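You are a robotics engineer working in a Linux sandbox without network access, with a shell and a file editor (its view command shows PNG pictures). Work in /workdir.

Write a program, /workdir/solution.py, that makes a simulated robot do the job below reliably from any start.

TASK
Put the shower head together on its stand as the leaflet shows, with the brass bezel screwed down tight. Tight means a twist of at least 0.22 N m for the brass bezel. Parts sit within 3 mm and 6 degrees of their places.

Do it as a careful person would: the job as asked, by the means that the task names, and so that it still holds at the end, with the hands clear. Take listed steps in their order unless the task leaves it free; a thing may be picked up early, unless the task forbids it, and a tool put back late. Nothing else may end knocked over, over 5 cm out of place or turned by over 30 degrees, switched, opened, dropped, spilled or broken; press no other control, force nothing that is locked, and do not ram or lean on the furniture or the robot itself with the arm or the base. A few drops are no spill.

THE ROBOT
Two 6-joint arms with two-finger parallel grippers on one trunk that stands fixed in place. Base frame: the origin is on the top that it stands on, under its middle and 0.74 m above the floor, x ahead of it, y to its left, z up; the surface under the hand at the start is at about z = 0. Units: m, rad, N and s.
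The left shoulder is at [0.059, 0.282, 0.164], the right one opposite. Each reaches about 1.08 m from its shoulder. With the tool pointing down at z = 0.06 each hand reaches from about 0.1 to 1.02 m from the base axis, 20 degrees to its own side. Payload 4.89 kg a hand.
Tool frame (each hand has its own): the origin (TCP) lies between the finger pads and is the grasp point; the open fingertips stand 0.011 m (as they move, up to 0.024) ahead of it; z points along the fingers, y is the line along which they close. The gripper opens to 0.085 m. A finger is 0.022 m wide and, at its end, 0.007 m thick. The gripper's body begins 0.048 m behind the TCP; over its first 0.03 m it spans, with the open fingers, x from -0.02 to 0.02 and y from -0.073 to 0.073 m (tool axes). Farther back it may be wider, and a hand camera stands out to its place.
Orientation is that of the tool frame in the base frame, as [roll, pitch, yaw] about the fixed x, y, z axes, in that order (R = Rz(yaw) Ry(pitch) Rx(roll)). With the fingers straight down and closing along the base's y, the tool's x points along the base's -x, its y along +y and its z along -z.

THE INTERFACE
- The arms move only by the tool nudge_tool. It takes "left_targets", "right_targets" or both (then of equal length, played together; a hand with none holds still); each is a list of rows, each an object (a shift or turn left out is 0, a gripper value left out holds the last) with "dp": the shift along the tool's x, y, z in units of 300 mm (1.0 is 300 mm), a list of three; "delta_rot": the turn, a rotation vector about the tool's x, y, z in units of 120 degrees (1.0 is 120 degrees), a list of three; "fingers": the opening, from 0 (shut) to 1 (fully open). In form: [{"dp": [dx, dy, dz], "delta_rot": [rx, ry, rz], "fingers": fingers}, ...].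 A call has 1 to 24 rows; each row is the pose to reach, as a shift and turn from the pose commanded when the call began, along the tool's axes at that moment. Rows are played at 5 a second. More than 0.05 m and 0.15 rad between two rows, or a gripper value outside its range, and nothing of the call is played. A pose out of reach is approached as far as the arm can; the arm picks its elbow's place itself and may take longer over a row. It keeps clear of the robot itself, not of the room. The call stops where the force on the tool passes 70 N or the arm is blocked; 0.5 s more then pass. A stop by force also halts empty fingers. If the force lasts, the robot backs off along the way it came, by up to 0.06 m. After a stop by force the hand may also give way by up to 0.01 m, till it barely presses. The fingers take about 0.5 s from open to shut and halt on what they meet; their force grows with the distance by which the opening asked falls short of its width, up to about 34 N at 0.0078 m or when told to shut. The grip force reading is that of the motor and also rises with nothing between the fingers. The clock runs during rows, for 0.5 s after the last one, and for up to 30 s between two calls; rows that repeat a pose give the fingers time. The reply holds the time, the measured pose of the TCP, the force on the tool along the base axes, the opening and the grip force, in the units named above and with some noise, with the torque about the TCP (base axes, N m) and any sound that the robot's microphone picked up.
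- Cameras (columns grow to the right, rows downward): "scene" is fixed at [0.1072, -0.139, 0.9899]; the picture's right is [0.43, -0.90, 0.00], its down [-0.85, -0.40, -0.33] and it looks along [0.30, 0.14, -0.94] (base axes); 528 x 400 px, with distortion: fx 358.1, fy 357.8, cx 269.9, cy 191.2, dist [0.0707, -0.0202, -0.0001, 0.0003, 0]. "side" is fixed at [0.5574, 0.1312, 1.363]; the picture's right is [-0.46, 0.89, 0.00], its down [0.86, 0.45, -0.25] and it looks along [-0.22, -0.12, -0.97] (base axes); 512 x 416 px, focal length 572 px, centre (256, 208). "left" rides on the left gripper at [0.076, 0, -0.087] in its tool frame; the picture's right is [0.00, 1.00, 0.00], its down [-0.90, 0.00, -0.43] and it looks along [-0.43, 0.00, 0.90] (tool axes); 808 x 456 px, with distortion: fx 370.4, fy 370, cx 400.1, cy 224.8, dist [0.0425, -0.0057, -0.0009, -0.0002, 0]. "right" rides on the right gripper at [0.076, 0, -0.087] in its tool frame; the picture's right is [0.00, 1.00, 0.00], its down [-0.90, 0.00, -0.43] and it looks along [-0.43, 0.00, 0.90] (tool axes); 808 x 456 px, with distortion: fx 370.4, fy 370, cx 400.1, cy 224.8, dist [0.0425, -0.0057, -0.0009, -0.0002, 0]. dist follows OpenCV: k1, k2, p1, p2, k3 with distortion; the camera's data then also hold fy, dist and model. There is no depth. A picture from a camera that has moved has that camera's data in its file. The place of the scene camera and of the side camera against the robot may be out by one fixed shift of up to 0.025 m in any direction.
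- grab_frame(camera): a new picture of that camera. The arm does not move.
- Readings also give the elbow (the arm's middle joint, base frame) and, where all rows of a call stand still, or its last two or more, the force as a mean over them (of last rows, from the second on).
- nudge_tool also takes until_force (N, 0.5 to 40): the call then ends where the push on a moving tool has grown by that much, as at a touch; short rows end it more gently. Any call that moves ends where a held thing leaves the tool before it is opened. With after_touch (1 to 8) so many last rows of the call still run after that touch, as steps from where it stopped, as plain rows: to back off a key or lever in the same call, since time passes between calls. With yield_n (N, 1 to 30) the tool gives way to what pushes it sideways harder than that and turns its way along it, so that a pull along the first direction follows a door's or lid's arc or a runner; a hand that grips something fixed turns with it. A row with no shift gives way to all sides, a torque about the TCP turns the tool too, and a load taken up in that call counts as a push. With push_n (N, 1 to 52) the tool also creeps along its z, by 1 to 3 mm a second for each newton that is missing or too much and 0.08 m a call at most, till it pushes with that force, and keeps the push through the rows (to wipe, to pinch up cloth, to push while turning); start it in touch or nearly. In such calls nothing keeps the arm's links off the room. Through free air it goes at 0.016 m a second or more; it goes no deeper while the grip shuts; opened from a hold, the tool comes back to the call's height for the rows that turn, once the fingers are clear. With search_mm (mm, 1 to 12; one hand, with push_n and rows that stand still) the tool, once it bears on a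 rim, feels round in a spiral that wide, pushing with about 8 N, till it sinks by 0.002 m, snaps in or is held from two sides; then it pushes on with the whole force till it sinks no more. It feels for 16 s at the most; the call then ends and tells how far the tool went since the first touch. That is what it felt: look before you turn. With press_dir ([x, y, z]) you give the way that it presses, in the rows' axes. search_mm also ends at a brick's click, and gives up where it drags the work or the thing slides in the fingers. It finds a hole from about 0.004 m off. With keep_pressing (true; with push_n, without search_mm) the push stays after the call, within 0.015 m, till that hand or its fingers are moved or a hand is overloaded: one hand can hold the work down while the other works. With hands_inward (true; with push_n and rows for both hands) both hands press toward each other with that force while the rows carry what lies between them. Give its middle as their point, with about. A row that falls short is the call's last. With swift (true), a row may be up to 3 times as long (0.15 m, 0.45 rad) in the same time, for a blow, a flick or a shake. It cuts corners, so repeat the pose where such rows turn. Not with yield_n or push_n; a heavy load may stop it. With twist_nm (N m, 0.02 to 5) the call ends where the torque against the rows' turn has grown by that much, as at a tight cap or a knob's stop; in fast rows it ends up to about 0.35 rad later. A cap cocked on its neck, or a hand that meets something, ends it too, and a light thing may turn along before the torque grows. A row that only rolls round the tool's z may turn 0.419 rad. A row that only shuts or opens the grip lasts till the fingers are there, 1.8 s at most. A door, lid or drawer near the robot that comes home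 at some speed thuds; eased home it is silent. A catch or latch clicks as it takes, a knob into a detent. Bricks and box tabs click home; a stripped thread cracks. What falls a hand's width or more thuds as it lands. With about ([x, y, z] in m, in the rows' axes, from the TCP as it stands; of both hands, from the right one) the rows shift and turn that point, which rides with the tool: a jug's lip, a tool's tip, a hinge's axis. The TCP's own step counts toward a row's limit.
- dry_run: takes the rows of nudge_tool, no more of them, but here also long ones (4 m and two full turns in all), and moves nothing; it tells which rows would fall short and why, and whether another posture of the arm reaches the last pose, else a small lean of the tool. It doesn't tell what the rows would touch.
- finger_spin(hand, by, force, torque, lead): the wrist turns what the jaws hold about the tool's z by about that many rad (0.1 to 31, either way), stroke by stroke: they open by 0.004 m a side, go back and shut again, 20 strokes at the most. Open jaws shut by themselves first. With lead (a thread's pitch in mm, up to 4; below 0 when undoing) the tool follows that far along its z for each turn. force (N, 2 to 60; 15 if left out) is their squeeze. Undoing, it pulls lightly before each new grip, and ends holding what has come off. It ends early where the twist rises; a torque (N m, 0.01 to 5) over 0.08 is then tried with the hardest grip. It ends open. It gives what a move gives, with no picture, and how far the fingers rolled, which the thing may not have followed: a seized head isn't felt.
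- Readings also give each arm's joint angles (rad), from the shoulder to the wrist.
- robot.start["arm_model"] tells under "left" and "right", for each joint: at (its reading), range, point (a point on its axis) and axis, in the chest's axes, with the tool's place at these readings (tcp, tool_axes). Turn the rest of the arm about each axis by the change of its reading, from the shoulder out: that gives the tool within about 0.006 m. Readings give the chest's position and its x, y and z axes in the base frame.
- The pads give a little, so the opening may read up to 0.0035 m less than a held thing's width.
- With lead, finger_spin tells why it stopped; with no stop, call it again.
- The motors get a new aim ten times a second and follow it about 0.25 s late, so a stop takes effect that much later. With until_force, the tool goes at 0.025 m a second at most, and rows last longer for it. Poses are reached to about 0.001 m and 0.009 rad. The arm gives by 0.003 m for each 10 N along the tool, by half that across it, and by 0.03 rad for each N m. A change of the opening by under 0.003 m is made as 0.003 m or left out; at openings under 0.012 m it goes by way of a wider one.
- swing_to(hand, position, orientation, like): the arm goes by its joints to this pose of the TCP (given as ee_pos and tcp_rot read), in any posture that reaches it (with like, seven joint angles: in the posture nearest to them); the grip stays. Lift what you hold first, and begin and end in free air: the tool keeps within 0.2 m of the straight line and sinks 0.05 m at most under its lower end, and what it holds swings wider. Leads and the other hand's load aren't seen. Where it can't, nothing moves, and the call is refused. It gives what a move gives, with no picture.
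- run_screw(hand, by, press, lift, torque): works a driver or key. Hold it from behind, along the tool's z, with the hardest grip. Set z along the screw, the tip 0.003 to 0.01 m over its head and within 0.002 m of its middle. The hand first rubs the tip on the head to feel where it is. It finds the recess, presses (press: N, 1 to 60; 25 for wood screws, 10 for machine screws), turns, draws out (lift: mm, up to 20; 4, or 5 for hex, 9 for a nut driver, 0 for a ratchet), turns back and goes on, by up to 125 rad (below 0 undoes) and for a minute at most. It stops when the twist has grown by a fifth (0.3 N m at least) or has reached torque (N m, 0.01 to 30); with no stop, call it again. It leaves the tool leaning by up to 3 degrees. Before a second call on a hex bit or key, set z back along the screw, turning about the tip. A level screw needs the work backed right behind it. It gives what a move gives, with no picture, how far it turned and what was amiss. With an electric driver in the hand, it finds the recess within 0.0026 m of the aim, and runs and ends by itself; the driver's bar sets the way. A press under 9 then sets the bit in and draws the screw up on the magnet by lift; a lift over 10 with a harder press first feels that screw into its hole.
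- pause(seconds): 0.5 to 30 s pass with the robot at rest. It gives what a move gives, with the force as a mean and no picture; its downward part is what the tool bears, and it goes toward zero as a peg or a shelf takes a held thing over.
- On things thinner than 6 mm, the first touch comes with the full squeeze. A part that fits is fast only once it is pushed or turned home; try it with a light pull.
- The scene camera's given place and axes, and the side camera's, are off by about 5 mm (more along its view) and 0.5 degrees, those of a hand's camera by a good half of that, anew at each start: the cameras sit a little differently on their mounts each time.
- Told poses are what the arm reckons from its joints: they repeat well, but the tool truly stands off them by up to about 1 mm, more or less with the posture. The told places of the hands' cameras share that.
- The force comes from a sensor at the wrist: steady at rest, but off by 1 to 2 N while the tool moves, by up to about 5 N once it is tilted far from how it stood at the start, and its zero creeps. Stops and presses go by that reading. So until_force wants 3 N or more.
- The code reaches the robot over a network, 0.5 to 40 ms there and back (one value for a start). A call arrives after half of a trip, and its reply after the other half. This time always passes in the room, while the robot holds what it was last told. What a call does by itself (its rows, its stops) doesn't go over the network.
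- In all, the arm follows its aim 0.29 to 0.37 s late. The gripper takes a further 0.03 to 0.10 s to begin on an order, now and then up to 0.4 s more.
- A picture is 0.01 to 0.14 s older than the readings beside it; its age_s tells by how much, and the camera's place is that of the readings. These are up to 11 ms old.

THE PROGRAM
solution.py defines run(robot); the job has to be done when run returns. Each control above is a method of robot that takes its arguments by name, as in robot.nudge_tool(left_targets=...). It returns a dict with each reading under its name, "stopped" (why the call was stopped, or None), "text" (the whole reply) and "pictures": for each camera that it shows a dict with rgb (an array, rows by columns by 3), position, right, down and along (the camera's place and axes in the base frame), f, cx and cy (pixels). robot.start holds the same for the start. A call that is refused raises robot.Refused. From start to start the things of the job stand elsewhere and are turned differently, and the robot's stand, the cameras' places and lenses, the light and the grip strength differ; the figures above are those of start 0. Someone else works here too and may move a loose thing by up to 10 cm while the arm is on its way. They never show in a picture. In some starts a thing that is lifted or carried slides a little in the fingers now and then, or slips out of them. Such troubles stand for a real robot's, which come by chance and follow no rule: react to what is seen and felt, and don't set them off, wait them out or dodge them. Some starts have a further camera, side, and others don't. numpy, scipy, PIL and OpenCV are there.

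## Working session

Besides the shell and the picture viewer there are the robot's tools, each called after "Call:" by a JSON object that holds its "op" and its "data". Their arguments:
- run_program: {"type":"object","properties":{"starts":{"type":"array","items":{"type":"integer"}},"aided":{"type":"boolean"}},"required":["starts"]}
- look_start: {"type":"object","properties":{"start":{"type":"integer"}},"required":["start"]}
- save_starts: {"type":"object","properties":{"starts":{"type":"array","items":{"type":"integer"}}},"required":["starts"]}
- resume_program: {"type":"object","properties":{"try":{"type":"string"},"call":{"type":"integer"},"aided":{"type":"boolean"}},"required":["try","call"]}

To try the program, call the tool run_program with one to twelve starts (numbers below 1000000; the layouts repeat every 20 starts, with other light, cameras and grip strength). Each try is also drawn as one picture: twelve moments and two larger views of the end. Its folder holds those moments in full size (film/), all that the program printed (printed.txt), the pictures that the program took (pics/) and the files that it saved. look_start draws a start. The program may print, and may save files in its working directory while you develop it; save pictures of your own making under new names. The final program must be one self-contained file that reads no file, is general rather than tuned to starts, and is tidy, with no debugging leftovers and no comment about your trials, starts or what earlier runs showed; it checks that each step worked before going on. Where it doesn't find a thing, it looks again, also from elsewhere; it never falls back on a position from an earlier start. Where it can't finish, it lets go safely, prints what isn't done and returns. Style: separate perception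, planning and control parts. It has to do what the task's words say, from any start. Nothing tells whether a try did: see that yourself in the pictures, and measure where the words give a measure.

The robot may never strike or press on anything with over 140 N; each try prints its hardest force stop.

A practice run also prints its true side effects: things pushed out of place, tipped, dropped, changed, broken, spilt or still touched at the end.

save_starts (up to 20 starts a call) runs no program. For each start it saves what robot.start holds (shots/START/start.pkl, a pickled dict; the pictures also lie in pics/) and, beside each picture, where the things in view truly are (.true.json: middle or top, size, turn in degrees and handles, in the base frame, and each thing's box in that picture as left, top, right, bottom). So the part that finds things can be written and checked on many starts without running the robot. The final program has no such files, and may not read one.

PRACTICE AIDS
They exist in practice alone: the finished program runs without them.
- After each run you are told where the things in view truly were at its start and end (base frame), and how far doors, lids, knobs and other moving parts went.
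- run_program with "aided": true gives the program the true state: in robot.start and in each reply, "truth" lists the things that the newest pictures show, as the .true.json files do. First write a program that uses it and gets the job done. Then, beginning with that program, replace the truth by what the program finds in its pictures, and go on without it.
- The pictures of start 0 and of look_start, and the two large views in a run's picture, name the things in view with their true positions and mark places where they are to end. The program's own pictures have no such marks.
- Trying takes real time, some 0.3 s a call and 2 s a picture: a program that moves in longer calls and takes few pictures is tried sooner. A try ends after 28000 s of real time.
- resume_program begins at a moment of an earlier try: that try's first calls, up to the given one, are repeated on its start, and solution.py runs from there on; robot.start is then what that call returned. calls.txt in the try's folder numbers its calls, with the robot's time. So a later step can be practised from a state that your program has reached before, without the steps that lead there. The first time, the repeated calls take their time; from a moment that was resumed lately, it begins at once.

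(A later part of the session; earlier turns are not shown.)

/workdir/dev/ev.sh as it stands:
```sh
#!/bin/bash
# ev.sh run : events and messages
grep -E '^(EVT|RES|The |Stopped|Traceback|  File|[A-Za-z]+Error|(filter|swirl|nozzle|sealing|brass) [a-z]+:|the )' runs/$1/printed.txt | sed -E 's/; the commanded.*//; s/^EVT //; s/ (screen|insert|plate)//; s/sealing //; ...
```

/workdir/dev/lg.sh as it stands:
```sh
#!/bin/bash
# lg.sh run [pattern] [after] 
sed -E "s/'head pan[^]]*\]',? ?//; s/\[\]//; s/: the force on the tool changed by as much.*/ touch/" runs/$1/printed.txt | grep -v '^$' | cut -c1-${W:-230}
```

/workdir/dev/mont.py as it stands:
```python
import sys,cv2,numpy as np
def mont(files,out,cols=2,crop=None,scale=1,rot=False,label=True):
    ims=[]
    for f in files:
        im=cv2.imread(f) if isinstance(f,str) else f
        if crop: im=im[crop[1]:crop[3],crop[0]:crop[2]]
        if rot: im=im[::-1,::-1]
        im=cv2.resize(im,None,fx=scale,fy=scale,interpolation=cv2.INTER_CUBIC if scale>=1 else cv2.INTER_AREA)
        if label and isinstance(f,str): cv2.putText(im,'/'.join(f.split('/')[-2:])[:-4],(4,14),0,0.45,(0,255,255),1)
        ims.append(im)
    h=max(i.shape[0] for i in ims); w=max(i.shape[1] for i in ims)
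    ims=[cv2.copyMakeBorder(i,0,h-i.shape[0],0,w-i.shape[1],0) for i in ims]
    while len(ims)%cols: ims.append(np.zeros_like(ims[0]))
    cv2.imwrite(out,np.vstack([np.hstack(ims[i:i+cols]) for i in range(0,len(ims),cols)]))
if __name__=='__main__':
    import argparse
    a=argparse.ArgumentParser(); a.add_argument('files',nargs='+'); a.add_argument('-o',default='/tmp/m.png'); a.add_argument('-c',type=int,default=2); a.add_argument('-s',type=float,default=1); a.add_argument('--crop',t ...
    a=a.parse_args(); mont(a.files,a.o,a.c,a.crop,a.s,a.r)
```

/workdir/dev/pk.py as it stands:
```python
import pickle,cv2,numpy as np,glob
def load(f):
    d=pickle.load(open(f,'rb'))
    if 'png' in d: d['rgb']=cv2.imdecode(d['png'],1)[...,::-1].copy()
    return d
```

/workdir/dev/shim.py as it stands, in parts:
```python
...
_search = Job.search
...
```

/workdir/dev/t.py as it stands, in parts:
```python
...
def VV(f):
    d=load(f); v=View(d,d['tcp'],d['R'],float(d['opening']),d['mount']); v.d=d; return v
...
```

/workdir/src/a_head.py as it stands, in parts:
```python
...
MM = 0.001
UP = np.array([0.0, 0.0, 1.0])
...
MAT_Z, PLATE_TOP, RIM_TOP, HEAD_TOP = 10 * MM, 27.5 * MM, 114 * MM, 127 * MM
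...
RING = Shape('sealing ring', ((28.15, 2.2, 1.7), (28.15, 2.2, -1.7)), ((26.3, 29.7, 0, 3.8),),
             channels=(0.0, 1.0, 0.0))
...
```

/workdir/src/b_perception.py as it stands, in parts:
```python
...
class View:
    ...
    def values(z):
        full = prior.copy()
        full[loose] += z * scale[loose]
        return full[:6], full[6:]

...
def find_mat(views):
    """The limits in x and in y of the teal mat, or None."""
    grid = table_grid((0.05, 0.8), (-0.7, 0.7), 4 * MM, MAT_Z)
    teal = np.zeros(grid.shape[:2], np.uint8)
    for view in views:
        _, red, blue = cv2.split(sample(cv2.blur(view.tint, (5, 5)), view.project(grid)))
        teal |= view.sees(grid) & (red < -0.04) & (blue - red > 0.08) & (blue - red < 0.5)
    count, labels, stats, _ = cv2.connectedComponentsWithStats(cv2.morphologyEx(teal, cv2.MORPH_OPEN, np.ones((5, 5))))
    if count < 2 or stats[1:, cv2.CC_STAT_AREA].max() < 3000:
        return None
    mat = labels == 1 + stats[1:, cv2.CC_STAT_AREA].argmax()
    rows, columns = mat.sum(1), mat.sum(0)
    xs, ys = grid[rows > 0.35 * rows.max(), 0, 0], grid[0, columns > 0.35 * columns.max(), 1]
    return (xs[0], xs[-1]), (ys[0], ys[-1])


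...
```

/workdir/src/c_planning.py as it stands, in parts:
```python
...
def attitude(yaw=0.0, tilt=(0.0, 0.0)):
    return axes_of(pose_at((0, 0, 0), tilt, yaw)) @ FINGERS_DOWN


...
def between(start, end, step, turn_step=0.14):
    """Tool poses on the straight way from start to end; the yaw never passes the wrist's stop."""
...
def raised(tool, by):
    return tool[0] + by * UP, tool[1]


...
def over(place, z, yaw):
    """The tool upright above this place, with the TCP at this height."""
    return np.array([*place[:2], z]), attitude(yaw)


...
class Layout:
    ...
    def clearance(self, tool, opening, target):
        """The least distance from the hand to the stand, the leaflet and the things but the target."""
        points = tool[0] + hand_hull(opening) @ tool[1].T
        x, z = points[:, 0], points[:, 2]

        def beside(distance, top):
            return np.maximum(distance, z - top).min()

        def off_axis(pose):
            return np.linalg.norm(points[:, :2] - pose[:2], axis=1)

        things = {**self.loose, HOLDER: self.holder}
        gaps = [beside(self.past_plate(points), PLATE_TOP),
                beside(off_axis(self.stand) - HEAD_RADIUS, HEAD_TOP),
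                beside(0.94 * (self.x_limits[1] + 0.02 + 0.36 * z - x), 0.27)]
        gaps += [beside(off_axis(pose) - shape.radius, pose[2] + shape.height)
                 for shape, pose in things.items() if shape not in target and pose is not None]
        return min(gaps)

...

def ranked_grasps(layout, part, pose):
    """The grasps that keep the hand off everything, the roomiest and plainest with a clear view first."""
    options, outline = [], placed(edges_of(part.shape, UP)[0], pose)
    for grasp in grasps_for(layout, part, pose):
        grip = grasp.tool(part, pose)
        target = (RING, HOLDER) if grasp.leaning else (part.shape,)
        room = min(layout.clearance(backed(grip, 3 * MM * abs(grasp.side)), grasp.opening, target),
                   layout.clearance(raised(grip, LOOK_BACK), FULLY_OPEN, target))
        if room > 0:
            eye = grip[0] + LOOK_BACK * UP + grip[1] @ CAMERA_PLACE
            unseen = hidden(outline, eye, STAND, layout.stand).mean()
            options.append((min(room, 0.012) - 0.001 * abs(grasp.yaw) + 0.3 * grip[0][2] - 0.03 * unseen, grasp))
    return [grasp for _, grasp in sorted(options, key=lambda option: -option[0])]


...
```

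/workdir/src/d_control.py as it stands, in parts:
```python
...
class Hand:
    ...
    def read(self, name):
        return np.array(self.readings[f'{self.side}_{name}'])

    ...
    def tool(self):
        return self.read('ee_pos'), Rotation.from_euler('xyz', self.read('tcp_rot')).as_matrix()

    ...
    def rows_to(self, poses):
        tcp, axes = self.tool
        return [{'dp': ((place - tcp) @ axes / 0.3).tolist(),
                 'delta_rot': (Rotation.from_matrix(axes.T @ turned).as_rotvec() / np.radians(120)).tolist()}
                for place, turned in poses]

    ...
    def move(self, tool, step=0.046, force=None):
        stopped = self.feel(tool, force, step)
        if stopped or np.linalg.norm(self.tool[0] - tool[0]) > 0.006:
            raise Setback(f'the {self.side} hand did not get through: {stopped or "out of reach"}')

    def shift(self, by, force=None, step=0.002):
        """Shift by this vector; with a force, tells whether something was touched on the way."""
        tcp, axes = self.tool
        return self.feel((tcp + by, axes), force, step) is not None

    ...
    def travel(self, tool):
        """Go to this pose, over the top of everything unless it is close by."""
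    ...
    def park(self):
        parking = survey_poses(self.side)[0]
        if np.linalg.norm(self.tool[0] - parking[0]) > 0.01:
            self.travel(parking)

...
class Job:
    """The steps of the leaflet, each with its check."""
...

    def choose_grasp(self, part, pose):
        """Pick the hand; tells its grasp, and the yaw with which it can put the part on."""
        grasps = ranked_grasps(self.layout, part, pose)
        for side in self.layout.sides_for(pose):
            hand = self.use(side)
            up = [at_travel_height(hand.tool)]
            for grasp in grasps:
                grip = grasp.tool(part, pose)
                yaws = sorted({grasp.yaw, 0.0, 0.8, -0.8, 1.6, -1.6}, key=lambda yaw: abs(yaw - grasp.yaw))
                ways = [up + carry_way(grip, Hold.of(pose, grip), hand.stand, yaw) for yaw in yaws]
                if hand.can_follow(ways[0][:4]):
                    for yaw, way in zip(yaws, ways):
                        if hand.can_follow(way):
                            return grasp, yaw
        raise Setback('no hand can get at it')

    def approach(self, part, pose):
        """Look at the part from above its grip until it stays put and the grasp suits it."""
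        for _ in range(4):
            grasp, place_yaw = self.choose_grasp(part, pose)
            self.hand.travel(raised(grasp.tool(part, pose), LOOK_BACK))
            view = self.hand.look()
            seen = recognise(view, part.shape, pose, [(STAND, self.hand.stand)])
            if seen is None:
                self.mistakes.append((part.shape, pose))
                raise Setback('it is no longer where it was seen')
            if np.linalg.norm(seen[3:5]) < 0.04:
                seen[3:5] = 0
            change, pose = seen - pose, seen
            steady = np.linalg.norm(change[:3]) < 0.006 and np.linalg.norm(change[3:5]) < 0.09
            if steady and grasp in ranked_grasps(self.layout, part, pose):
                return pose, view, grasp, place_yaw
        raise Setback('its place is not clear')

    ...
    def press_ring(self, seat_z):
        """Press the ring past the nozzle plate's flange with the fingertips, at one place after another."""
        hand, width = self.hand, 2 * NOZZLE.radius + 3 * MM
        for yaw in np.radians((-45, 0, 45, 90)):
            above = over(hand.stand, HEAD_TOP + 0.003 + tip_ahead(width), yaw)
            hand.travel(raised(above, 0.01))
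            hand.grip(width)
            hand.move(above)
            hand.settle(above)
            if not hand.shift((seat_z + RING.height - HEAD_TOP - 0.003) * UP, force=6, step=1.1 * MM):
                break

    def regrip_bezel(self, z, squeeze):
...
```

Call:
{"op": "run_program", "data": {"starts": [200,201,202,203,204,205,206,207,208,209,210,211]}}

```text
start 200: the program ran to its end; ended at 339 s after 222 calls; force stops 0; side effects: none; picture: runs/047_start200/film.png
truly, at the start (base frame, m): filter screen middle [0.386, 0.235, 0.019], turned 125.0 degrees; swirl insert middle [0.469, 0.013, 0.018], turned -111.0 degrees; nozzle plate middle [0.386, 0.151, 0.018], turned 136.0 degrees; sealing ring middle [0.315, -0.24, 0.021], turned -90.0 degrees; brass bezel middle [0.459, -0.13, 0.018], turned -89.0 degrees; shower head leaflet middle [0.657, -0.076, 0.133], turned -95.0 degrees; shower head shell middle [0.335, -0.035, 0.062], turned -90.0 degrees; shower head board middle [0.37, -0.035, 0.011], turned -90.0 degrees
truly, at the end (base frame, m): filter screen middle [0.334, -0.036, 0.105], turned 134.0 degrees; swirl insert middle [0.335, -0.036, 0.108], turned -111.0 degrees; nozzle plate middle [0.335, -0.036, 0.118], turned 132.0 degrees; sealing ring middle [0.335, -0.036, 0.104], turned -89.0 degrees; brass bezel middle [0.335, -0.035, 0.113], turned -93.0 degrees

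start 201: the program ran to its end; ended at 431 s after 299 calls; force stops 0; side effects: none; picture: runs/047_start201/film.png
truly, at the start (base frame, m): filter screen middle [0.222, 0.153, 0.019], turned 153.0 degrees; swirl insert middle [0.474, -0.098, 0.018], turned 103.0 degrees; nozzle plate middle [0.499, 0.096, 0.018], turned -142.0 degrees; sealing ring middle [0.315, -0.19, 0.021], turned -90.0 degrees; brass bezel middle [0.483, -0.192, 0.018], turned 136.0 degrees; shower head leaflet middle [0.668, 0.014, 0.133], turned -92.0 degrees; shower head shell middle [0.335, 0.015, 0.062], turned -90.0 degrees; shower head board middle [0.37, 0.015, 0.011], turned -90.0 degrees
truly, at the end (base frame, m): filter screen middle [0.335, 0.015, 0.105], turned 153.0 degrees; swirl insert middle [0.335, 0.015, 0.108], turned 103.0 degrees; nozzle plate middle [0.335, 0.015, 0.118], turned -143.0 degrees; sealing ring middle [0.335, 0.016, 0.104], turned -87.0 degrees; brass bezel middle [0.335, 0.015, 0.113], turned 132.0 degrees

start 202: the program ran to its end; ended at 339 s after 217 calls; force stops 0; side effects: none; picture: runs/047_start202/film.png
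truly, at the start (base frame, m): filter screen middle [0.273, 0.098, 0.019], turned -88.0 degrees; swirl insert middle [0.376, -0.158, 0.018], turned 45.0 degrees; nozzle plate middle [0.493, -0.002, 0.018], turned 51.0 degrees; sealing ring middle [0.315, -0.24, 0.021], turned -90.0 degrees; brass bezel middle [0.44, -0.25, 0.018], turned -90.0 degrees; shower head leaflet middle [0.657, -0.054, 0.133], turned -87.0 degrees; shower head shell middle [0.335, -0.035, 0.062], turned -90.0 degrees; shower head board middle [0.37, -0.035, 0.011], turned -90.0 degrees
truly, at the end (base frame, m): filter screen middle [0.335, -0.035, 0.105], turned -87.0 degrees; swirl insert middle [0.335, -0.034, 0.108], turned 45.0 degrees; nozzle plate middle [0.335, -0.035, 0.118], turned 52.0 degrees; sealing ring middle [0.335, -0.035, 0.104], turned -85.0 degrees; brass bezel middle [0.335, -0.035, 0.113], turned -94.0 degrees

start 203: the program ran to its end; ended at 450 s after 313 calls; force stops 0; side effects: none; picture: runs/047_start203/film.png
truly, at the start (base frame, m): filter screen middle [0.177, 0.182, 0.019], turned 45.0 degrees; swirl insert middle [0.436, -0.001, 0.018], turned 161.0 degrees; nozzle plate middle [0.395, 0.173, 0.018], turned -61.0 degrees; sealing ring middle [0.265, -0.19, 0.021], turned -90.0 degrees; brass bezel middle [0.372, -0.132, 0.018], turned 155.0 degrees; shower head leaflet middle [0.621, -0.026, 0.133], turned -89.0 degrees
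truly, at the end (base frame, m): filter screen middle [0.285, 0.015, 0.105], turned 45.0 degrees; swirl insert middle [0.285, 0.016, 0.108], turned 165.0 degrees; nozzle plate middle [0.285, 0.016, 0.118], turned -60.0 degrees; sealing ring middle [0.285, 0.015, 0.104], turned -88.0 degrees; brass bezel middle [0.285, 0.015, 0.113], turned 151.0 degrees

start 204: the program ran to its end; ended at 348 s after 224 calls; force stops 0; side effects: none; picture: runs/047_start204/film.png
truly, at the start (base frame, m): filter screen middle [0.268, 0.19, 0.019], turned 76.0 degrees; swirl insert middle [0.496, -0.047, 0.018], turned 43.0 degrees; nozzle plate middle [0.406, 0.207, 0.018], turned -21.0 degrees; sealing ring middle [0.315, -0.19, 0.021], turned -90.0 degrees; brass bezel middle [0.49, -0.159, 0.018], turned 122.0 degrees; shower head leaflet middle [0.657, -0.024, 0.133], turned -91.0 degrees; shower head shell middle [0.335, 0.015, 0.062], turned -90.0 degrees
truly, at the end (base frame, m): filter screen middle [0.335, 0.015, 0.105], turned 76.0 degrees; swirl insert middle [0.336, 0.015, 0.108], turned 44.0 degrees; nozzle plate middle [0.335, 0.015, 0.118], turned -21.0 degrees; sealing ring middle [0.335, 0.014, 0.104], turned -94.0 degrees; brass bezel middle [0.335, 0.015, 0.113], turned 119.0 degrees

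start 205: the program ran to its end; ended at 400 s after 260 calls; force stops 0; side effects: none; picture: runs/047_start205/film.png
truly, at the start (base frame, m): filter screen middle [0.264, 0.188, 0.019], turned -32.0 degrees; swirl insert middle [0.494, 0.076, 0.018], turned -18.0 degrees; nozzle plate middle [0.404, 0.175, 0.018], turned 171.0 degrees; sealing ring middle [0.315, -0.24, 0.021], turned -90.0 degrees; brass bezel middle [0.41, -0.249, 0.018], turned 99.0 degrees; shower head leaflet middle [0.657, -0.046, 0.133], turned -92.0 degrees; shower head shell middle [0.335, -0.035, 0.062], turned -90.0 degrees; shower head board middle [0.37, -0.035, 0.011], turned -90.0 degrees
truly, at the end (base frame, m): filter screen middle [0.335, -0.035, 0.105], turned -32.0 degrees; swirl insert middle [0.335, -0.035, 0.108], turned -18.0 degrees; nozzle plate middle [0.335, -0.035, 0.118], turned 169.0 degrees; sealing ring middle [0.336, -0.035, 0.104], turned -94.0 degrees; brass bezel middle [0.335, -0.035, 0.113], turned 95.0 degrees

start 206: the program ran to its end; ended at 454 s after 308 calls; force stops 0; side effects: none; picture: runs/047_start206/film.png
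truly, at the start (base frame, m): filter screen middle [0.234, 0.138, 0.019], turned 143.0 degrees; swirl insert middle [0.509, -0.002, 0.018], turned -170.0 degrees; nozzle plate middle [0.356, 0.202, 0.018], turned -118.0 degrees; sealing ring middle [0.315, -0.19, 0.021], turned -90.0 degrees; brass bezel middle [0.432, -0.152, 0.018], turned 165.0 degrees; shower head leaflet middle [0.666, 0.031, 0.133], turned -90.0 degrees; shower head shell middle [0.335, 0.015, 0.062], turned -90.0 degrees; shower head board middle [0.37, 0.015, 0.011], turned -90.0 degrees
truly, at the end (base frame, m): nozzle plate middle [0.335, 0.015, 0.118], turned -117.0 degrees; sealing ring middle [0.335, 0.014, 0.104], turned -84.0 degrees; brass bezel middle [0.335, 0.015, 0.113], turned 162.0 degrees

start 207: the program ran to its end; ended at 369 s after 262 calls; force stops 0; side effects: none; picture: runs/047_start207/film.png
truly, at the start (base frame, m): filter screen middle [0.226, 0.061, 0.019], turned -77.0 degrees; swirl insert middle [0.494, 0.018, 0.018], turned 27.0 degrees; nozzle plate middle [0.346, 0.148, 0.018], turned 150.0 degrees; sealing ring middle [0.315, -0.19, 0.021], turned -90.0 degrees; brass bezel middle [0.467, -0.127, 0.018], turned -97.0 degrees; shower head leaflet middle [0.65, -0.093, 0.133], turned -91.0 degrees; shower head shell middle [0.335, 0.015, 0.062], turned -90.0 degrees; shower head board middle [0.37, 0.015, 0.011], turned -90.0 degrees
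truly, at the end (base frame, m): filter screen middle [0.335, 0.015, 0.105], turned -77.0 degrees; swirl insert middle [0.335, 0.015, 0.108], turned 27.0 degrees; nozzle plate middle [0.335, 0.016, 0.118], turned 149.0 degrees; sealing ring middle [0.335, 0.015, 0.104], turned -100.0 degrees; brass bezel middle [0.335, 0.015, 0.113], turned -102.0 degrees

start 208: the program ran to its end; ended at 355 s after 246 calls; force stops 0; side effects: none; picture: runs/047_start208/film.png
truly, at the start (base frame, m): filter screen middle [0.252, -0.149, 0.019], turned 33.0 degrees; swirl insert middle [0.453, -0.065, 0.018], turned 154.0 degrees; nozzle plate middle [0.485, 0.035, 0.018], turned -178.0 degrees; sealing ring middle [0.315, -0.24, 0.021], turned -90.0 degrees; brass bezel middle [0.444, -0.227, 0.018], turned 14.0 degrees; shower head leaflet middle [0.636, 0.001, 0.133], turned -90.0 degrees; shower head shell middle [0.335, -0.035, 0.062], turned -90.0 degrees; shower head board middle [0.37, -0.035, 0.011], turned -90.0 degrees
truly, at the end (base frame, m): filter screen middle [0.334, -0.035, 0.105], turned 34.0 degrees; swirl insert middle [0.335, -0.035, 0.108], turned 153.0 degrees; nozzle plate middle [0.335, -0.035, 0.118], turned -177.0 degrees; sealing ring middle [0.335, -0.035, 0.104], turned -83.0 degrees; brass bezel middle [0.335, -0.035, 0.113], turned 11.0 degrees

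start 209: the program ran to its end; ended at 349 s after 237 calls; force stops 0; side effects: none; picture: runs/047_start209/film.png
truly, at the start (base frame, m): filter screen middle [0.242, 0.027, 0.019], turned -16.0 degrees; swirl insert middle [0.452, -0.047, 0.018], turned 53.0 degrees; nozzle plate middle [0.471, -0.243, 0.018], turned -137.0 degrees; sealing ring middle [0.315, -0.29, 0.021], turned -90.0 degrees; brass bezel middle [0.35, -0.21, 0.018], turned 179.0 degrees; shower head leaflet middle [0.661, -0.005, 0.133], turned -87.0 degrees; shower head shell middle [0.335, -0.085, 0.062], turned -90.0 degrees; shower head board middle [0.37, -0.085, 0.011], turned -90.0 degrees
truly, at the end (base frame, m): filter screen middle [0.336, -0.085, 0.105], turned -24.0 degrees; swirl insert middle [0.335, -0.085, 0.108], turned 52.0 degrees; nozzle plate middle [0.336, -0.085, 0.118], turned -137.0 degrees; sealing ring middle [0.336, -0.086, 0.104], turned -92.0 degrees; brass bezel middle [0.335, -0.085, 0.113], turned 174.0 degrees

start 210: the program ran to its end; ended at 385 s after 267 calls; force stops 0; side effects: none; picture: runs/047_start210/film.png
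truly, at the start (base frame, m): filter screen middle [0.259, 0.234, 0.019], turned 100.0 degrees; swirl insert middle [0.392, -0.136, 0.018], turned -96.0 degrees; nozzle plate middle [0.405, 0.208, 0.018], turned -64.0 degrees; sealing ring middle [0.265, -0.14, 0.021], turned -90.0 degrees; brass bezel middle [0.448, 0.021, 0.018], turned -14.0 degrees; shower head leaflet middle [0.604, 0.082, 0.133], turned -90.0 degrees; shower head shell middle [0.285, 0.065, 0.062], turned -90.0 degrees; shower head board middle [0.32, 0.065, 0.011], turned -90.0 degrees
truly, at the end (base frame, m): filter screen middle [0.285, 0.065, 0.105], turned 101.0 degrees; swirl insert middle [0.286, 0.065, 0.108], turned -100.0 degrees; nozzle plate middle [0.285, 0.065, 0.118], turned -63.0 degrees; sealing ring middle [0.285, 0.064, 0.104], turned -90.0 degrees; brass bezel middle [0.285, 0.065, 0.113], turned -18.0 degrees

start 211: the program ran to its end; ended at 449 s after 304 calls; force stops 0; side effects: none; picture: runs/047_start211/film.png
truly, at the start (base frame, m): filter screen middle [0.121, -0.03, 0.019], turned 146.0 degrees; swirl insert middle [0.356, -0.22, 0.018], turned 18.0 degrees; nozzle plate middle [0.289, 0.121, 0.018], turned -168.0 degrees; sealing ring middle [0.215, -0.29, 0.021], turned -90.0 degrees; brass bezel middle [0.34, -0.3, 0.018], turned -90.0 degrees; shower head leaflet middle [0.553, -0.064, 0.133], turned -85.0 degrees; shower head shell middle [0.235, -0.085, 0.062], turned -90.0 degrees; shower head board middle [0.27, -0.085, 0.011], turned -90.0 degrees
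truly, at the end (base frame, m): filter screen middle [0.236, -0.085, 0.105], turned 146.0 degrees; swirl insert middle [0.235, -0.084, 0.108], turned 15.0 degrees; nozzle plate middle [0.235, -0.084, 0.118], turned -168.0 degrees; sealing ring middle [0.236, -0.085, 0.104], turned -86.0 degrees; brass bezel middle [0.235, -0.085, 0.113], turned -88.0 degrees
```

```bash
cd /workdir; for r in runs/047_*; do echo == ${r#runs/}; dev/ev.sh ${r#runs/} | grep -v "^found\|^take\|^The" | sed 's/ \[\]//; s/the right hand did not get through: //; s/the left hand did not get through: //' | tr '\n' ';' | cut -c1-900; echo; dev/lg.sh ${r#runs/} | grep "roll<tighten" | sed -E 's/.*Tz=([-0-9.]+).*/\1/' | tr '\n' ' '; echo; done
```

```text
== 047_start200
lowered filter 95.6;stand filter 95.7;lowered swirl 99.9;stand swirl 99.9;lowered nozzle 110.6;stand nozzle 110.7;lowered ring 120.6;stand ring 100.9;lowered bezel 112.2;stand bezel 111.9;stand bezel 105.5;

0.17 0.29 0.46 
== 047_start201
lowered filter 95.4;stand filter 95.6;lowered swirl 99.3;stand swirl 100.1;nozzle: it is no longer where it was seen;stand nozzle None;lowered nozzle 110.9;stand nozzle 110.7;lowered ring 120.0;stand ring 111.3;stand ring 101.8;lowered bezel 112.0;stand bezel 111.5;stand bezel 105.1;

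0.47 
== 047_start202
lowered filter 95.0;stand filter 94.7;lowered swirl 100.3;stand swirl 99.5;lowered nozzle 110.1;stand nozzle 110.0;lowered ring 121.2;stand ring 102.0;lowered bezel 112.1;stand bezel 111.3;stand bezel 105.4;

0.54 
== 047_start203
lowered filter 95.6;stand filter 96.1;swirl: stopped in row 3 (right hand): the held thing left the tool;stand swirl None;swirl: stopped in row 5 (right hand): the held thing left the tool;stand swirl None;lowered swirl 100.5;stand swirl 99.6;lowered nozzle 110.9;stand nozzle 110.8;lowered ring 123.1;stand ring 101.0;bezel: stopped in row 1 (right hand): the held thing left the tool;stand bezel None;lowered bezel 112.1;stand bezel 111.6;stand bezel 105.4;

0.41 
== 047_start204
lowered filter 95.1;stand filter 95.2;lowered swirl 101.0;stand swirl 99.6;lowered nozzle 111.1;stand nozzle 110.2;lowered ring 122.4;stand ring 101.4;lowered bezel 112.4;stand bezel 112.1;stand bezel 105.8;

0.43 
== 047_start205
lowered filter 95.3;stand filter 95.6;lowered swirl 100.5;stand swirl 99.6;lowered nozzle 110.6;stand nozzle 110.7;lowered ring 121.6;stand ring 111.1;stand ring 102.3;lowered bezel 112.5;stand bezel 112.3;stand bezel 105.7;

0.64 
== 047_start206
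lowered filter 95.3;stand filter 95.6;swirl: no hand can get at it;stand swirl None;swirl: no hand can get at it;stand swirl None;swirl: no hand can get at it;stand swirl None;lowered swirl 99.8;stand swirl 99.9;lowered nozzle 110.7;stand nozzle 110.6;lowered ring 122.4;stand ring 110.6;stand ring 102.2;lowered bezel 112.4;stand bezel 112.0;stand bezel 105.8;

0.36 
== 047_start207
lowered filter 94.9;stand filter 95.9;lowered swirl 99.7;stand swirl 100.0;nozzle: it is no longer where it was seen;stand nozzle None;lowered nozzle 110.6;stand nozzle 110.8;lowered ring 123.2;stand ring 102.4;lowered bezel 111.8;stand bezel 112.1;stand bezel 105.7;

0.51 
== 047_start208
lowered filter 95.3;stand filter 95.8;lowered swirl 99.5;stand swirl 99.8;lowered nozzle 110.6;stand nozzle 110.6;lowered ring 121.2;stand ring 102.4;bezel: it is no longer where it was seen;stand bezel None;lowered bezel 111.8;stand bezel 111.3;stand bezel 105.1;

0.40 
== 047_start209
lowered filter 95.5;stand filter 95.7;lowered swirl 99.7;stand swirl 99.4;lowered nozzle 110.9;stand nozzle 110.6;lowered ring 122.9;stand ring 102.1;lowered bezel 112.3;stand bezel 111.9;stand bezel 106.1;

0.55 
== 047_start210
lowered filter 95.3;stand filter 95.8;lowered swirl 100.1;stand swirl 99.1;lowered nozzle 110.5;stand nozzle 110.8;lowered ring 121.2;stand ring 100.7;bezel: no hand can get at it;stand bezel None;bezel: no hand can get at it;stand bezel None;bezel: no hand can get at it;stand bezel None;lowered bezel 112.0;stand bezel 111.4;stand bezel 104.9;

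0.25 0.17 0.14 0.15 0.51 
== 047_start211
lowered filter 95.8;stand filter 95.7;lowered swirl 101.3;stand swirl 99.3;lowered nozzle 110.6;stand nozzle 110.6;lowered ring 121.8;stand ring 112.1;stand ring 110.0;stand ring 102.2;lowered bezel 112.6;stand bezel 112.5;stand bezel 106.1;

0.44 
```

View /workdir/runs/047_start206/film.png

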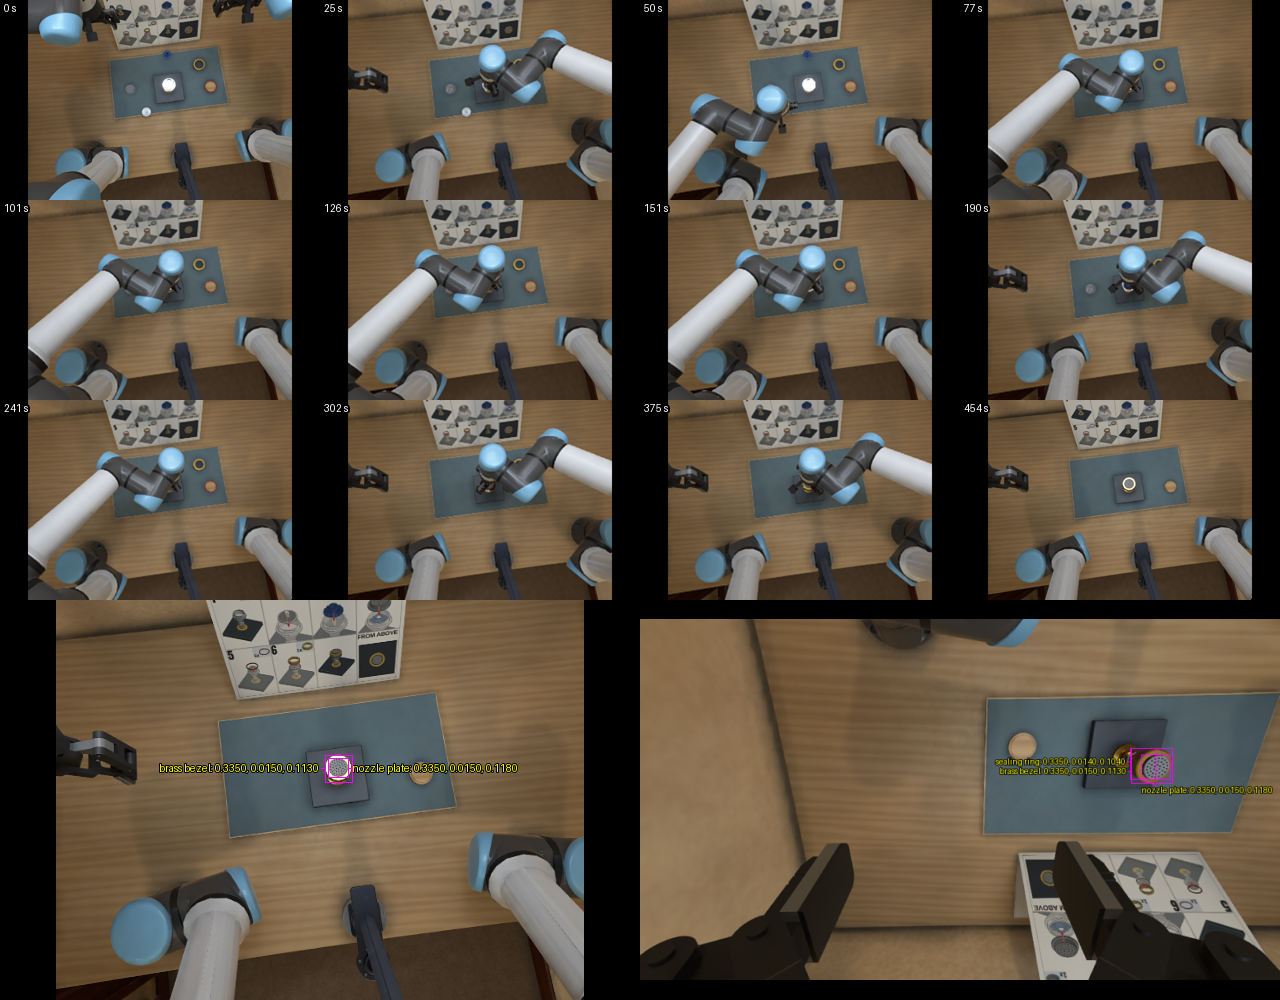

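```bash
cd /workdir; for s in 206 210; do dev/lg.sh 047_start$s | grep -E "EVT found|measure judged|no hand|EVT take|look v[0-9]+_(search|approach)" | cut -c1-150 | sed -n '1,200p' | grep -B4 -A3 "no hand" | head -24; done
```

```text
EVT take filter screen left [234.9 137.9  10. ] [0. 0.] yaw 0 0 False 
  look v015_search left t=83 real=147
  look v016_search right t=35 real=148
EVT found swirl insert [515.   1.   0.] 
swirl insert: no hand can get at it
  look v019_search left t=107 real=177
  look v020_search right t=35 real=178
EVT found swirl insert [511.  -9.   0.] 
swirl insert: no hand can get at it
  look v023_search left t=131 real=206
  look v024_search right t=35 real=207
EVT found swirl insert [515.   1.   0.] 
swirl insert: no hand can get at it
  look v027_search left t=155 real=240
  look v028_search right t=35 real=241
EVT found swirl insert [508.  -4.  10.] 
EVT take sealing ring right [ 265.7 -139.2   18.5] [0. 0.] yaw 15 -1 True 
  look v036_search left t=187 real=401
  look v037_search right t=232 real=402
EVT found brass bezel [464.  25.   0.] 
brass bezel: no hand can get at it
  look v040_search left t=246 real=422
  look v041_search right t=232 real=423
EVT found brass bezel [462.  26.   0.] 
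brass bezel: no hand can get at it
  look v044_search left t=258 real=443
  look v045_search right t=232 real=445
EVT found brass bezel [464.  25.   0.] 
brass bezel: no hand can get at it
  look v048_search left t=271 real=464
  look v049_search right t=232 real=465
EVT found brass bezel [458.  31.  10.] 
```

```bash
cd /workdir; cat > dev/t16.py <<'E'
from t import *
import json
for r in sorted(glob.glob('/workdir/runs/04[467]_*')):
    vs=[VV(f) for f in sorted(glob.glob(r+'/v00[12]_*.pkl'))]
    (x0,x1),(y0,y1)=find_mat(vs)
    st=VV(sorted(glob.glob(r+'/v*_search.pkl'))[0]).d['stand']; cx=round((st[0]+0.035)/0.01)*0.01; cy=round((st[1]-0.015)/0.05)*0.05+0.015
    print(r[-7:],(np.array([x0-cx+0.15,x1-cx-0.15,y0-cy+0.28,y1-cy-0.28])*1e3).round())
for s in range(20):
    for f in glob.glob(f'/workdir/shots/{s}/pics/*scene.true.json'):
        T={t['name']:t for t in (lambda j:j if isinstance(j,list) else j.get('things') or list(j.values())[0])(json.load(open(f)))}
        L=T.get('shower head leaflet'); 
        if s==0: print(L)
E
cd dev; python3 t16.py | paste - - - | cut -c1-900
```

```text
tart172 [  2. -14.   9.  -7.]	tart173 [ 6. -6.  5. -3.]	tart174 [  2. -14.   7.  -9.]
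tart175 [ 4. -4.  3. -9.]	tart176 [  2. -10.   5. -11.]	tart177 [ 2. -6. 11. -5.]
tart178 [ 6. -6.  7. -1.]	tart179 [ 8. -4.  3. -5.]	tart180 [  2. -10.   3.  -9.]
tart181 [ 6. -6.  5. -7.]	tart182 [ 2. -6.  7. -5.]	tart183 [ 4. -8.  5. -7.]
tart184 [ 2. -6.  5. -7.]	tart185 [ 6. -6.  7. -5.]	tart186 [  6.  -6.   1. -11.]
tart187 [ 6. -6.  9. -3.]	tart188 [10. -6.  7.  3.]	tart189 [  2. -10.   5.  -7.]
tart190 [ 4. -4.  3. -5.]	tart191 [ -2. -10.   5.   1.]	tart200 [  2. -14.   3.  -5.]
tart201 [10. -2.  1. -7.]	tart202 [ 6. -6. 11. -1.]	tart203 [ 4. -8.  5. -3.]
tart204 [  2. -10.   5.  -7.]	tart205 [  2. -10.   7.  -9.]	tart206 [  6. -10.   5.  -7.]
tart207 [  2. -14.   1.  -7.]	tart208 [  2. -14.  11.  -1.]	tart209 [ 6. -6.  9. -3.]
tart210 [  0. -12.   3.  -9.]	tart211 [ 6. -6. 13.  5.]	{'name': 'shower head leaflet', 'centre': [0.657, -0.076, 0.133], 'size': [0.42, 0.193, 0.265], 'yaw': -95.0, 'tilt': 0, 'foot_top_z': [0.0, 0.265], 'box': [247, 33, 431, 195]}
```

```bash
cd /workdir; for s in 201 205 206 211; do echo == $s; dev/lg.sh 047_start$s | grep -E "take sealing|measure carry sealing|find_on_stand sealing ring q=(0.[6-9]|1)|until_force.*press_ring|press_ring.*until_force|<lower n=24|grip<release" | sed -n '/take sealing/,$p' | head -n -1 | cut -c1-140; done; grep -h -A3 "EVT lowered sealing\|inspect sealing" runs/032_*/printed.txt | grep -E "inspect sealing" | cut -c1-120
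```

```text
== 201
EVT take sealing ring right [ 314.5 -189.7   18.4] [0. 0.] yaw 0 -1 True 
  measure carry sealing ring q=0.93 [0.335  0.0166 0.1481] tilt [-2.8 -0.1] vs guess [-0.   1.1 -2.1] truth 
    252.0 r feel<shift<lower n=24 {'until_force': 3} p=[335.2 -25.4 140. ] yaw=0 F=[-0.2  0.7  0.2] Tz=0.03 w=5.1 ['stopped in row 16 (right
    253.8 r grip<release<set_down n=1  p=[335.3 -25.6 140.8] yaw=0 F=[-0.4  0.6  0.4] Tz=0.00 w=11.9 
  measure find_on_stand sealing ring q=0.97 [0.335  0.0152 0.1113] tilt [16.4  0.5] vs guess [ 0.1 -0.3  9.3] truth 
    300.1 r feel<shift<press_ring n=22 {'until_force': 6} p=[335.5  16.2 138. ] yaw=-45 F=[0.2 0.  1.3] Tz=0.01 w=54.3 ['stopped in row 15 (
    312.7 r feel<shift<press_ring n=22 {'until_force': 6} p=[335.   15.6 127.2] yaw=0 F=[ 0.3 -0.7  1.4] Tz=0.01 w=54.3 
  measure find_on_stand sealing ring q=0.93 [0.3341 0.0161 0.1018] tilt [ 0.9 -0.3] vs guess [-0.8  0.7 -0.2] truth 
== 205
EVT take sealing ring right [ 316.  -240.3   19.1] [0. 0.] yaw 0 -1 True 
  measure carry sealing ring q=0.91 [ 0.337  -0.0344  0.1503] tilt [0.7 1.9] vs guess [1.7 0.8 0. ] truth 
    223.6 r feel<shift<lower n=24 {'until_force': 3} p=[334.2 -74.2 141.3] yaw=-0 F=[ 0.4  0.9 -0.5] Tz=0.06 w=5.8 ['stopped in row 14 (righ
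    226.2 r grip<release<set_down n=1  p=[334.2 -74.  142. ] yaw=-0 F=[ 0.1  0.8 -0.7] Tz=0.04 w=12.2 
  measure find_on_stand sealing ring q=0.97 [ 0.3357 -0.0353  0.1111] tilt [16.3 -3.1] vs guess [-0.1 -0.2  9.1] truth 
    272.4 r feel<shift<press_ring n=22 {'until_force': 6} p=[336.2 -35.2 126. ] yaw=-45 F=[ 0.1  0.1 -1.3] Tz=0.02 w=54.1 
  measure find_on_stand sealing ring q=0.92 [ 0.3361 -0.035   0.1023] tilt [-1.8 -0.5] vs guess [0.3 0.1 0.3] truth 
== 206
EVT take sealing ring right [ 314.2 -189.9   18.4] [0. 0.] yaw 0 -1 True 
  measure carry sealing ring q=0.91 [0.3338 0.0164 0.1491] tilt [-1.1 -0.1] vs guess [-1.2  1.5 -0.4] truth 
    279.2 r feel<shift<lower n=24 {'until_force': 3} p=[335.5 -23.7 141.7] yaw=0 F=[0.7 0.2 2. ] Tz=0.07 w=5.2 ['stopped in row 13 (right ha
    281.0 r grip<release<set_down n=1  p=[335.3 -23.8 142.8] yaw=-0 F=[0.2 0.3 1.7] Tz=0.03 w=12.0 
  measure find_on_stand sealing ring q=0.97 [0.3337 0.0153 0.1106] tilt [-14.4   8. ] vs guess [-0.5  0.5  8.6] truth 
    328.0 r feel<shift<press_ring n=22 {'until_force': 6} p=[335.1  15.1 125.8] yaw=-45 F=[ 0.1 -0.5  0. ] Tz=0.01 w=54.3 
  measure find_on_stand sealing ring q=0.95 [0.3335 0.0138 0.1022] tilt [-1.1 -0.1] vs guess [-0.7 -1.   0.2] truth 
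== 211
EVT take sealing ring right [ 215.7 -289.3   18.3] [0. 0.] yaw 30 1 True 
  measure carry sealing ring q=0.97 [ 0.2356 -0.0851  0.1492] tilt [-0.7  0.3] vs guess [ 0.7 -0.7  0.3] truth 
    225.4 r feel<shift<lower n=24 {'until_force': 3} p=[215.5 -51.2 141.1] yaw=30 F=[ 0.4  1.1 -0.6] Tz=-0.03 w=5.4 ['stopped in row 14 (rig
    227.4 r grip<release<set_down n=1  p=[215.7 -50.9 141.9] yaw=30 F=[ 0.5  0.7 -0.8] Tz=-0.03 w=11.9 
  measure find_on_stand sealing ring q=0.98 [ 0.2355 -0.0845  0.1121] tilt [-17.   -7.5] vs guess [-0.1  0.3 10.1] truth 
    272.2 r feel<shift<press_ring n=22 {'until_force': 6} p=[235.9 -84.9 138.3] yaw=-45 F=[0.1 0.  0. ] Tz=0.01 w=54.4 ['stopped in row 15 (
    286.5 r feel<shift<press_ring n=22 {'until_force': 6} p=[235.9 -84.7 126.8] yaw=-0 F=[0.2 0.5 1.3] Tz=0.01 w=54.4 
  measure find_on_stand sealing ring q=0.97 [ 0.235  -0.0851  0.11  ] tilt [ -7.4 -13.8] vs guess [-0.6 -0.4  8. ] truth 
    331.1 r feel<shift<press_ring n=22 {'until_force': 6} p=[235.7 -84.7 125.8] yaw=-45 F=[-0.4 -0.2  0.4] Tz=0.01 w=54.4 
  measure find_on_stand sealing ring q=0.95 [ 0.2362 -0.0852  0.1022] tilt [-0.4 -1.6] vs guess [ 0.6 -0.5  0.2] truth 
  measure inspect sealing ring q=0.95 [ 0.3342 -0.0359  0.1024] tilt [ 0.5 -4.2] vs guess [ 0.5 -0.7  0.4] truth [([0.33
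  measure inspect sealing ring q=0.93 [0.337  0.0145 0.1024] tilt [ 0.4 -2.7] vs guess [ 0.7 -0.6  0.4] truth [([0.335, 
  measure inspect sealing ring q=0.95 [0.3357 0.0149 0.1021] tilt [ 0.4 -4.3] vs guess [ 0.6 -0.6  0.1] truth [([0.336, 
  measure inspect sealing ring q=0.93 [0.3336 0.0147 0.1027] tilt [ 1.2 -2.3] vs guess [-0.1 -0.6  0.7] truth [([0.335, 
  measure inspect sealing ring q=0.93 [ 0.3359 -0.0851  0.1021] tilt [ 2.7 -4.5] vs guess [-0.1 -1.5  0.1] truth [([0.33
  measure inspect sealing ring q=0.95 [0.2854 0.0661 0.1026] tilt [-6.4  1.6] vs guess [1.2 0.6 0.6] truth [([0.285, 0.0
  measure inspect sealing ring q=0.93 [ 0.2368 -0.0847  0.1027] tilt [-0.3 -1.4] vs guess [0.6 0.4 0.7] truth [([0.236, 
```

```bash
cd /workdir; python3 - <<'E'
def sub(f,a,b):
    s=open(f).read(); assert s.count(a)==1,(f,a,s.count(a)); open(f,'w').write(s.replace(a,b))
A='src/a_head.py'; P='src/b_perception.py'; C='src/c_planning.py'; D='src/d_control.py'
sub(P,'''    """The limits in x and in y of the teal mat, or None."""''','''    """The limits in x and in y of the teal mat with its wooden border, or None."""''')
sub(P,"    return (xs[0], xs[-1]), (ys[0], ys[-1])\n","    return (xs[0] - 6 * MM, xs[-1] + 6 * MM), (ys[0] - 6 * MM, ys[-1] + 6 * MM)\n")
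sub(C,"beside(0.94 * (self.x_limits[1] + 0.02 + 0.36 * z - x), 0.27)]","beside(0.5 * (self.x_limits[1] + 0.03 + 0.36 * z - x), 0.27)]")
sub(C,'''def ranked_grasps(layout, part, pose):
    """The grasps that keep the hand off everything, the roomiest and plainest with a clear view first."""
''','''def ranked_grasps(layout, part, pose, doubt=0.0):
    """The grasps that may keep the hand off everything, if the pose is out by doubt at most.

    The roomiest and plainest with a clear view come first.
    """
''')
sub(C,"grasp.opening, target),\n","grasp.opening, target) + doubt,\n")
sub(C,"        if room > 0:\n","        if room > 0:\n")
sub(D,'''    def choose_grasp(self, part, pose):''','''    def choose_grasp(self, part, pose, doubt):''')
sub(D,"grasps = ranked_grasps(self.layout, part, pose)\n","grasps = ranked_grasps(self.layout, part, pose) or ranked_grasps(self.layout, part, pose, doubt)\n")
sub(D,'''        for _ in range(4):
            grasp, place_yaw = self.choose_grasp(part, pose)
''','''        for doubt in (0.012, 0, 0, 0):
            grasp, place_yaw = self.choose_grasp(part, pose, doubt)
''')
sub(D,'''            if not hand.shift((seat_z + RING.height - HEAD_TOP - 0.003) * UP, force=6, step=1.1 * MM):
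                break
''','''            hand.shift((seat_z + RING.height - HEAD_TOP - 0.003) * UP, force=6, step=1.1 * MM)
''')
sub(D,"np.radians((-45, 0, 45, 90))","np.radians((90, 45, 0, -45))")
E
cat > dev/x9.py <<'E'

def _run(robot):
    job = Job(robot); L, R = job.hands['left'], job.hands['right']
    for h in (L, R): h.move(raised(h.tool, max(0.42 - h.tool[0][2], 0)))
    for h in (L, R): h.park()
    for h in (L, R): h.travel(over((0.35, 0.25 if h is L else -0.25), 0.25, 0))
    for x in (0.3, 0.38, 0.45):
      for z in (0.25, 0.35, 0.45):
        for h, s in ((L, -1), (R, 1)):
            ok = []
            for yaw in (-135, -90, -45, 0, 45, 90, 135):
                far = (np.array([x, -s * 0.12, z]), attitude(np.radians(yaw), (s * np.pi / 2, 0)))
                near = (np.array([x, -s * 0.02, z]), far[1])
                path = [st for a, b in zip([h.tool, far], [far, near]) for st in between(a, b, 1.0, 0.3)]
                rep = robot.dry_run(**{f'{h.side}_targets': h.rows_to(path)})
                ok.append('%d:%s' % (yaw, 'ok' if not rep.get(f'{h.side} hand would fall short') else '-'))
            print('EVT', x, z, h.side, far[1][:, 2].round(1), ' '.join(ok))
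    print(rep['text'])
E
dev/build.sh shim x9
```

```text
1284 solution.py
```

Call:
{"op": "run_program", "data": {"starts": [2], "aided": true}}

```text
start 2: the program ran to its end; ended at 17 s after 132 calls; force stops 0; side effects: none; picture: runs/048_start2/film.png
truly, at the start (base frame, m): filter screen middle [0.273, 0.098, 0.019], turned -88.0 degrees; swirl insert middle [0.376, -0.158, 0.018], turned 45.0 degrees; nozzle plate middle [0.493, -0.002, 0.018], turned 51.0 degrees; sealing ring middle [0.315, -0.24, 0.021], turned -90.0 degrees; brass bezel middle [0.44, -0.25, 0.018], turned -90.0 degrees; shower head leaflet middle [0.657, -0.054, 0.133], turned -87.0 degrees; shower head shell middle [0.335, -0.035, 0.062], turned -90.0 degrees; shower head board middle [0.37, -0.035, 0.011], turned -90.0 degrees
truly, at the end (base frame, m): filter screen middle [0.273, 0.098, 0.019], turned -88.0 degrees; swirl insert middle [0.376, -0.158, 0.018], turned 45.0 degrees; nozzle plate middle [0.493, -0.002, 0.018], turned 51.0 degrees; sealing ring middle [0.315, -0.24, 0.021], turned -90.0 degrees; brass bezel middle [0.44, -0.25, 0.018], turned -90.0 degrees; shower head shell middle [0.335, -0.035, 0.062], turned -90.0 degrees; shower head board middle [0.37, -0.035, 0.011], turned -90.0 degrees; shower head leaflet middle [0.657, -0.054, 0.133], turned -87.0 degrees
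```

```bash
cd /workdir; dev/lg.sh 048_start2 | tail -32 | cut -c1-400
```

```text
    1.2 l feel<move<run n=2  p=[559.7  42.1 419.8] yaw=0 F=[1.2 0.6 0. ] Tz=-0.02 w=85.0 
    2.5 r feel<move<run n=3  p=[ 658.8 -419.   420.3] yaw=-0 F=[ 0.  -0.6  0.1] Tz=-0.02 w=85.0 
    5.2 l feel<move<travel n=10  p=[274.6 329.8 520. ] yaw=0 F=[ 1.6 -0.7 -0.1] Tz=-0.02 w=85.0 
    7.7 r feel<move<travel n=9  p=[ 274.  -330.2  519.5] yaw=-0 F=[ 0.2 -0.5 -0.4] Tz=-0.02 w=85.0 
    9.9 l feel<move<travel n=7  p=[350.  251.3 249.7] yaw=0 F=[0.5 0.6 1. ] Tz=0.00 w=85.0 
    12.0 r feel<move<travel n=7  p=[ 349.2 -249.1  250.5] yaw=0 F=[ 0.5 -0.5  0.4] Tz=0.01 w=85.0 
EVT 0.3 0.25 left [ 0. -1. -0.] -135:- -90:ok -45:ok 0:ok 45:ok 90:ok 135:ok
EVT 0.3 0.25 right [ 0.  1. -0.] -135:ok -90:ok -45:ok 0:ok 45:ok 90:ok 135:-
EVT 0.3 0.35 left [ 0. -1. -0.] -135:- -90:ok -45:ok 0:ok 45:ok 90:ok 135:ok
EVT 0.3 0.35 right [ 0.  1. -0.] -135:ok -90:ok -45:ok 0:ok 45:ok 90:ok 135:-
EVT 0.3 0.45 left [ 0. -1. -0.] -135:- -90:ok -45:ok 0:ok 45:ok 90:ok 135:ok
EVT 0.3 0.45 right [ 0.  1. -0.] -135:ok -90:ok -45:ok 0:ok 45:ok 90:ok 135:-
EVT 0.38 0.25 left [ 0. -1. -0.] -135:- -90:ok -45:ok 0:ok 45:ok 90:ok 135:ok
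EVT 0.38 0.25 right [ 0.  1. -0.] -135:ok -90:ok -45:ok 0:ok 45:ok 90:ok 135:-
EVT 0.38 0.35 left [ 0. -1. -0.] -135:- -90:ok -45:ok 0:ok 45:ok 90:ok 135:ok
EVT 0.38 0.35 right [ 0.  1. -0.] -135:ok -90:ok -45:ok 0:ok 45:ok 90:ok 135:-
EVT 0.38 0.45 left [ 0. -1. -0.] -135:- -90:ok -45:ok 0:ok 45:ok 90:ok 135:ok
EVT 0.38 0.45 right [ 0.  1. -0.] -135:ok -90:ok -45:ok 0:ok 45:ok 90:ok 135:-
EVT 0.45 0.25 left [ 0. -1. -0.] -135:- -90:ok -45:ok 0:ok 45:ok 90:ok 135:ok
EVT 0.45 0.25 right [ 0.  1. -0.] -135:ok -90:ok -45:ok 0:ok 45:ok 90:ok 135:-
EVT 0.45 0.35 left [ 0. -1. -0.] -135:- -90:ok -45:ok 0:ok 45:ok 90:ok 135:ok
EVT 0.45 0.35 right [ 0.  1. -0.] -135:ok -90:ok -45:ok 0:ok 45:ok 90:ok 135:-
EVT 0.45 0.45 left [ 0. -1. -0.] -135:- -90:ok -45:ok 0:ok 45:ok 90:ok 135:ok
EVT 0.45 0.45 right [ 0.  1. -0.] -135:ok -90:ok -45:ok 0:ok 45:ok 90:ok 135:-
right hand would fall short: row 13, 14, 15 (row 13: joint 6 at its end (1 is at the shoulder); short by 0.007 m and 0.087 rad; another posture of the arm reaches the last pose)
```

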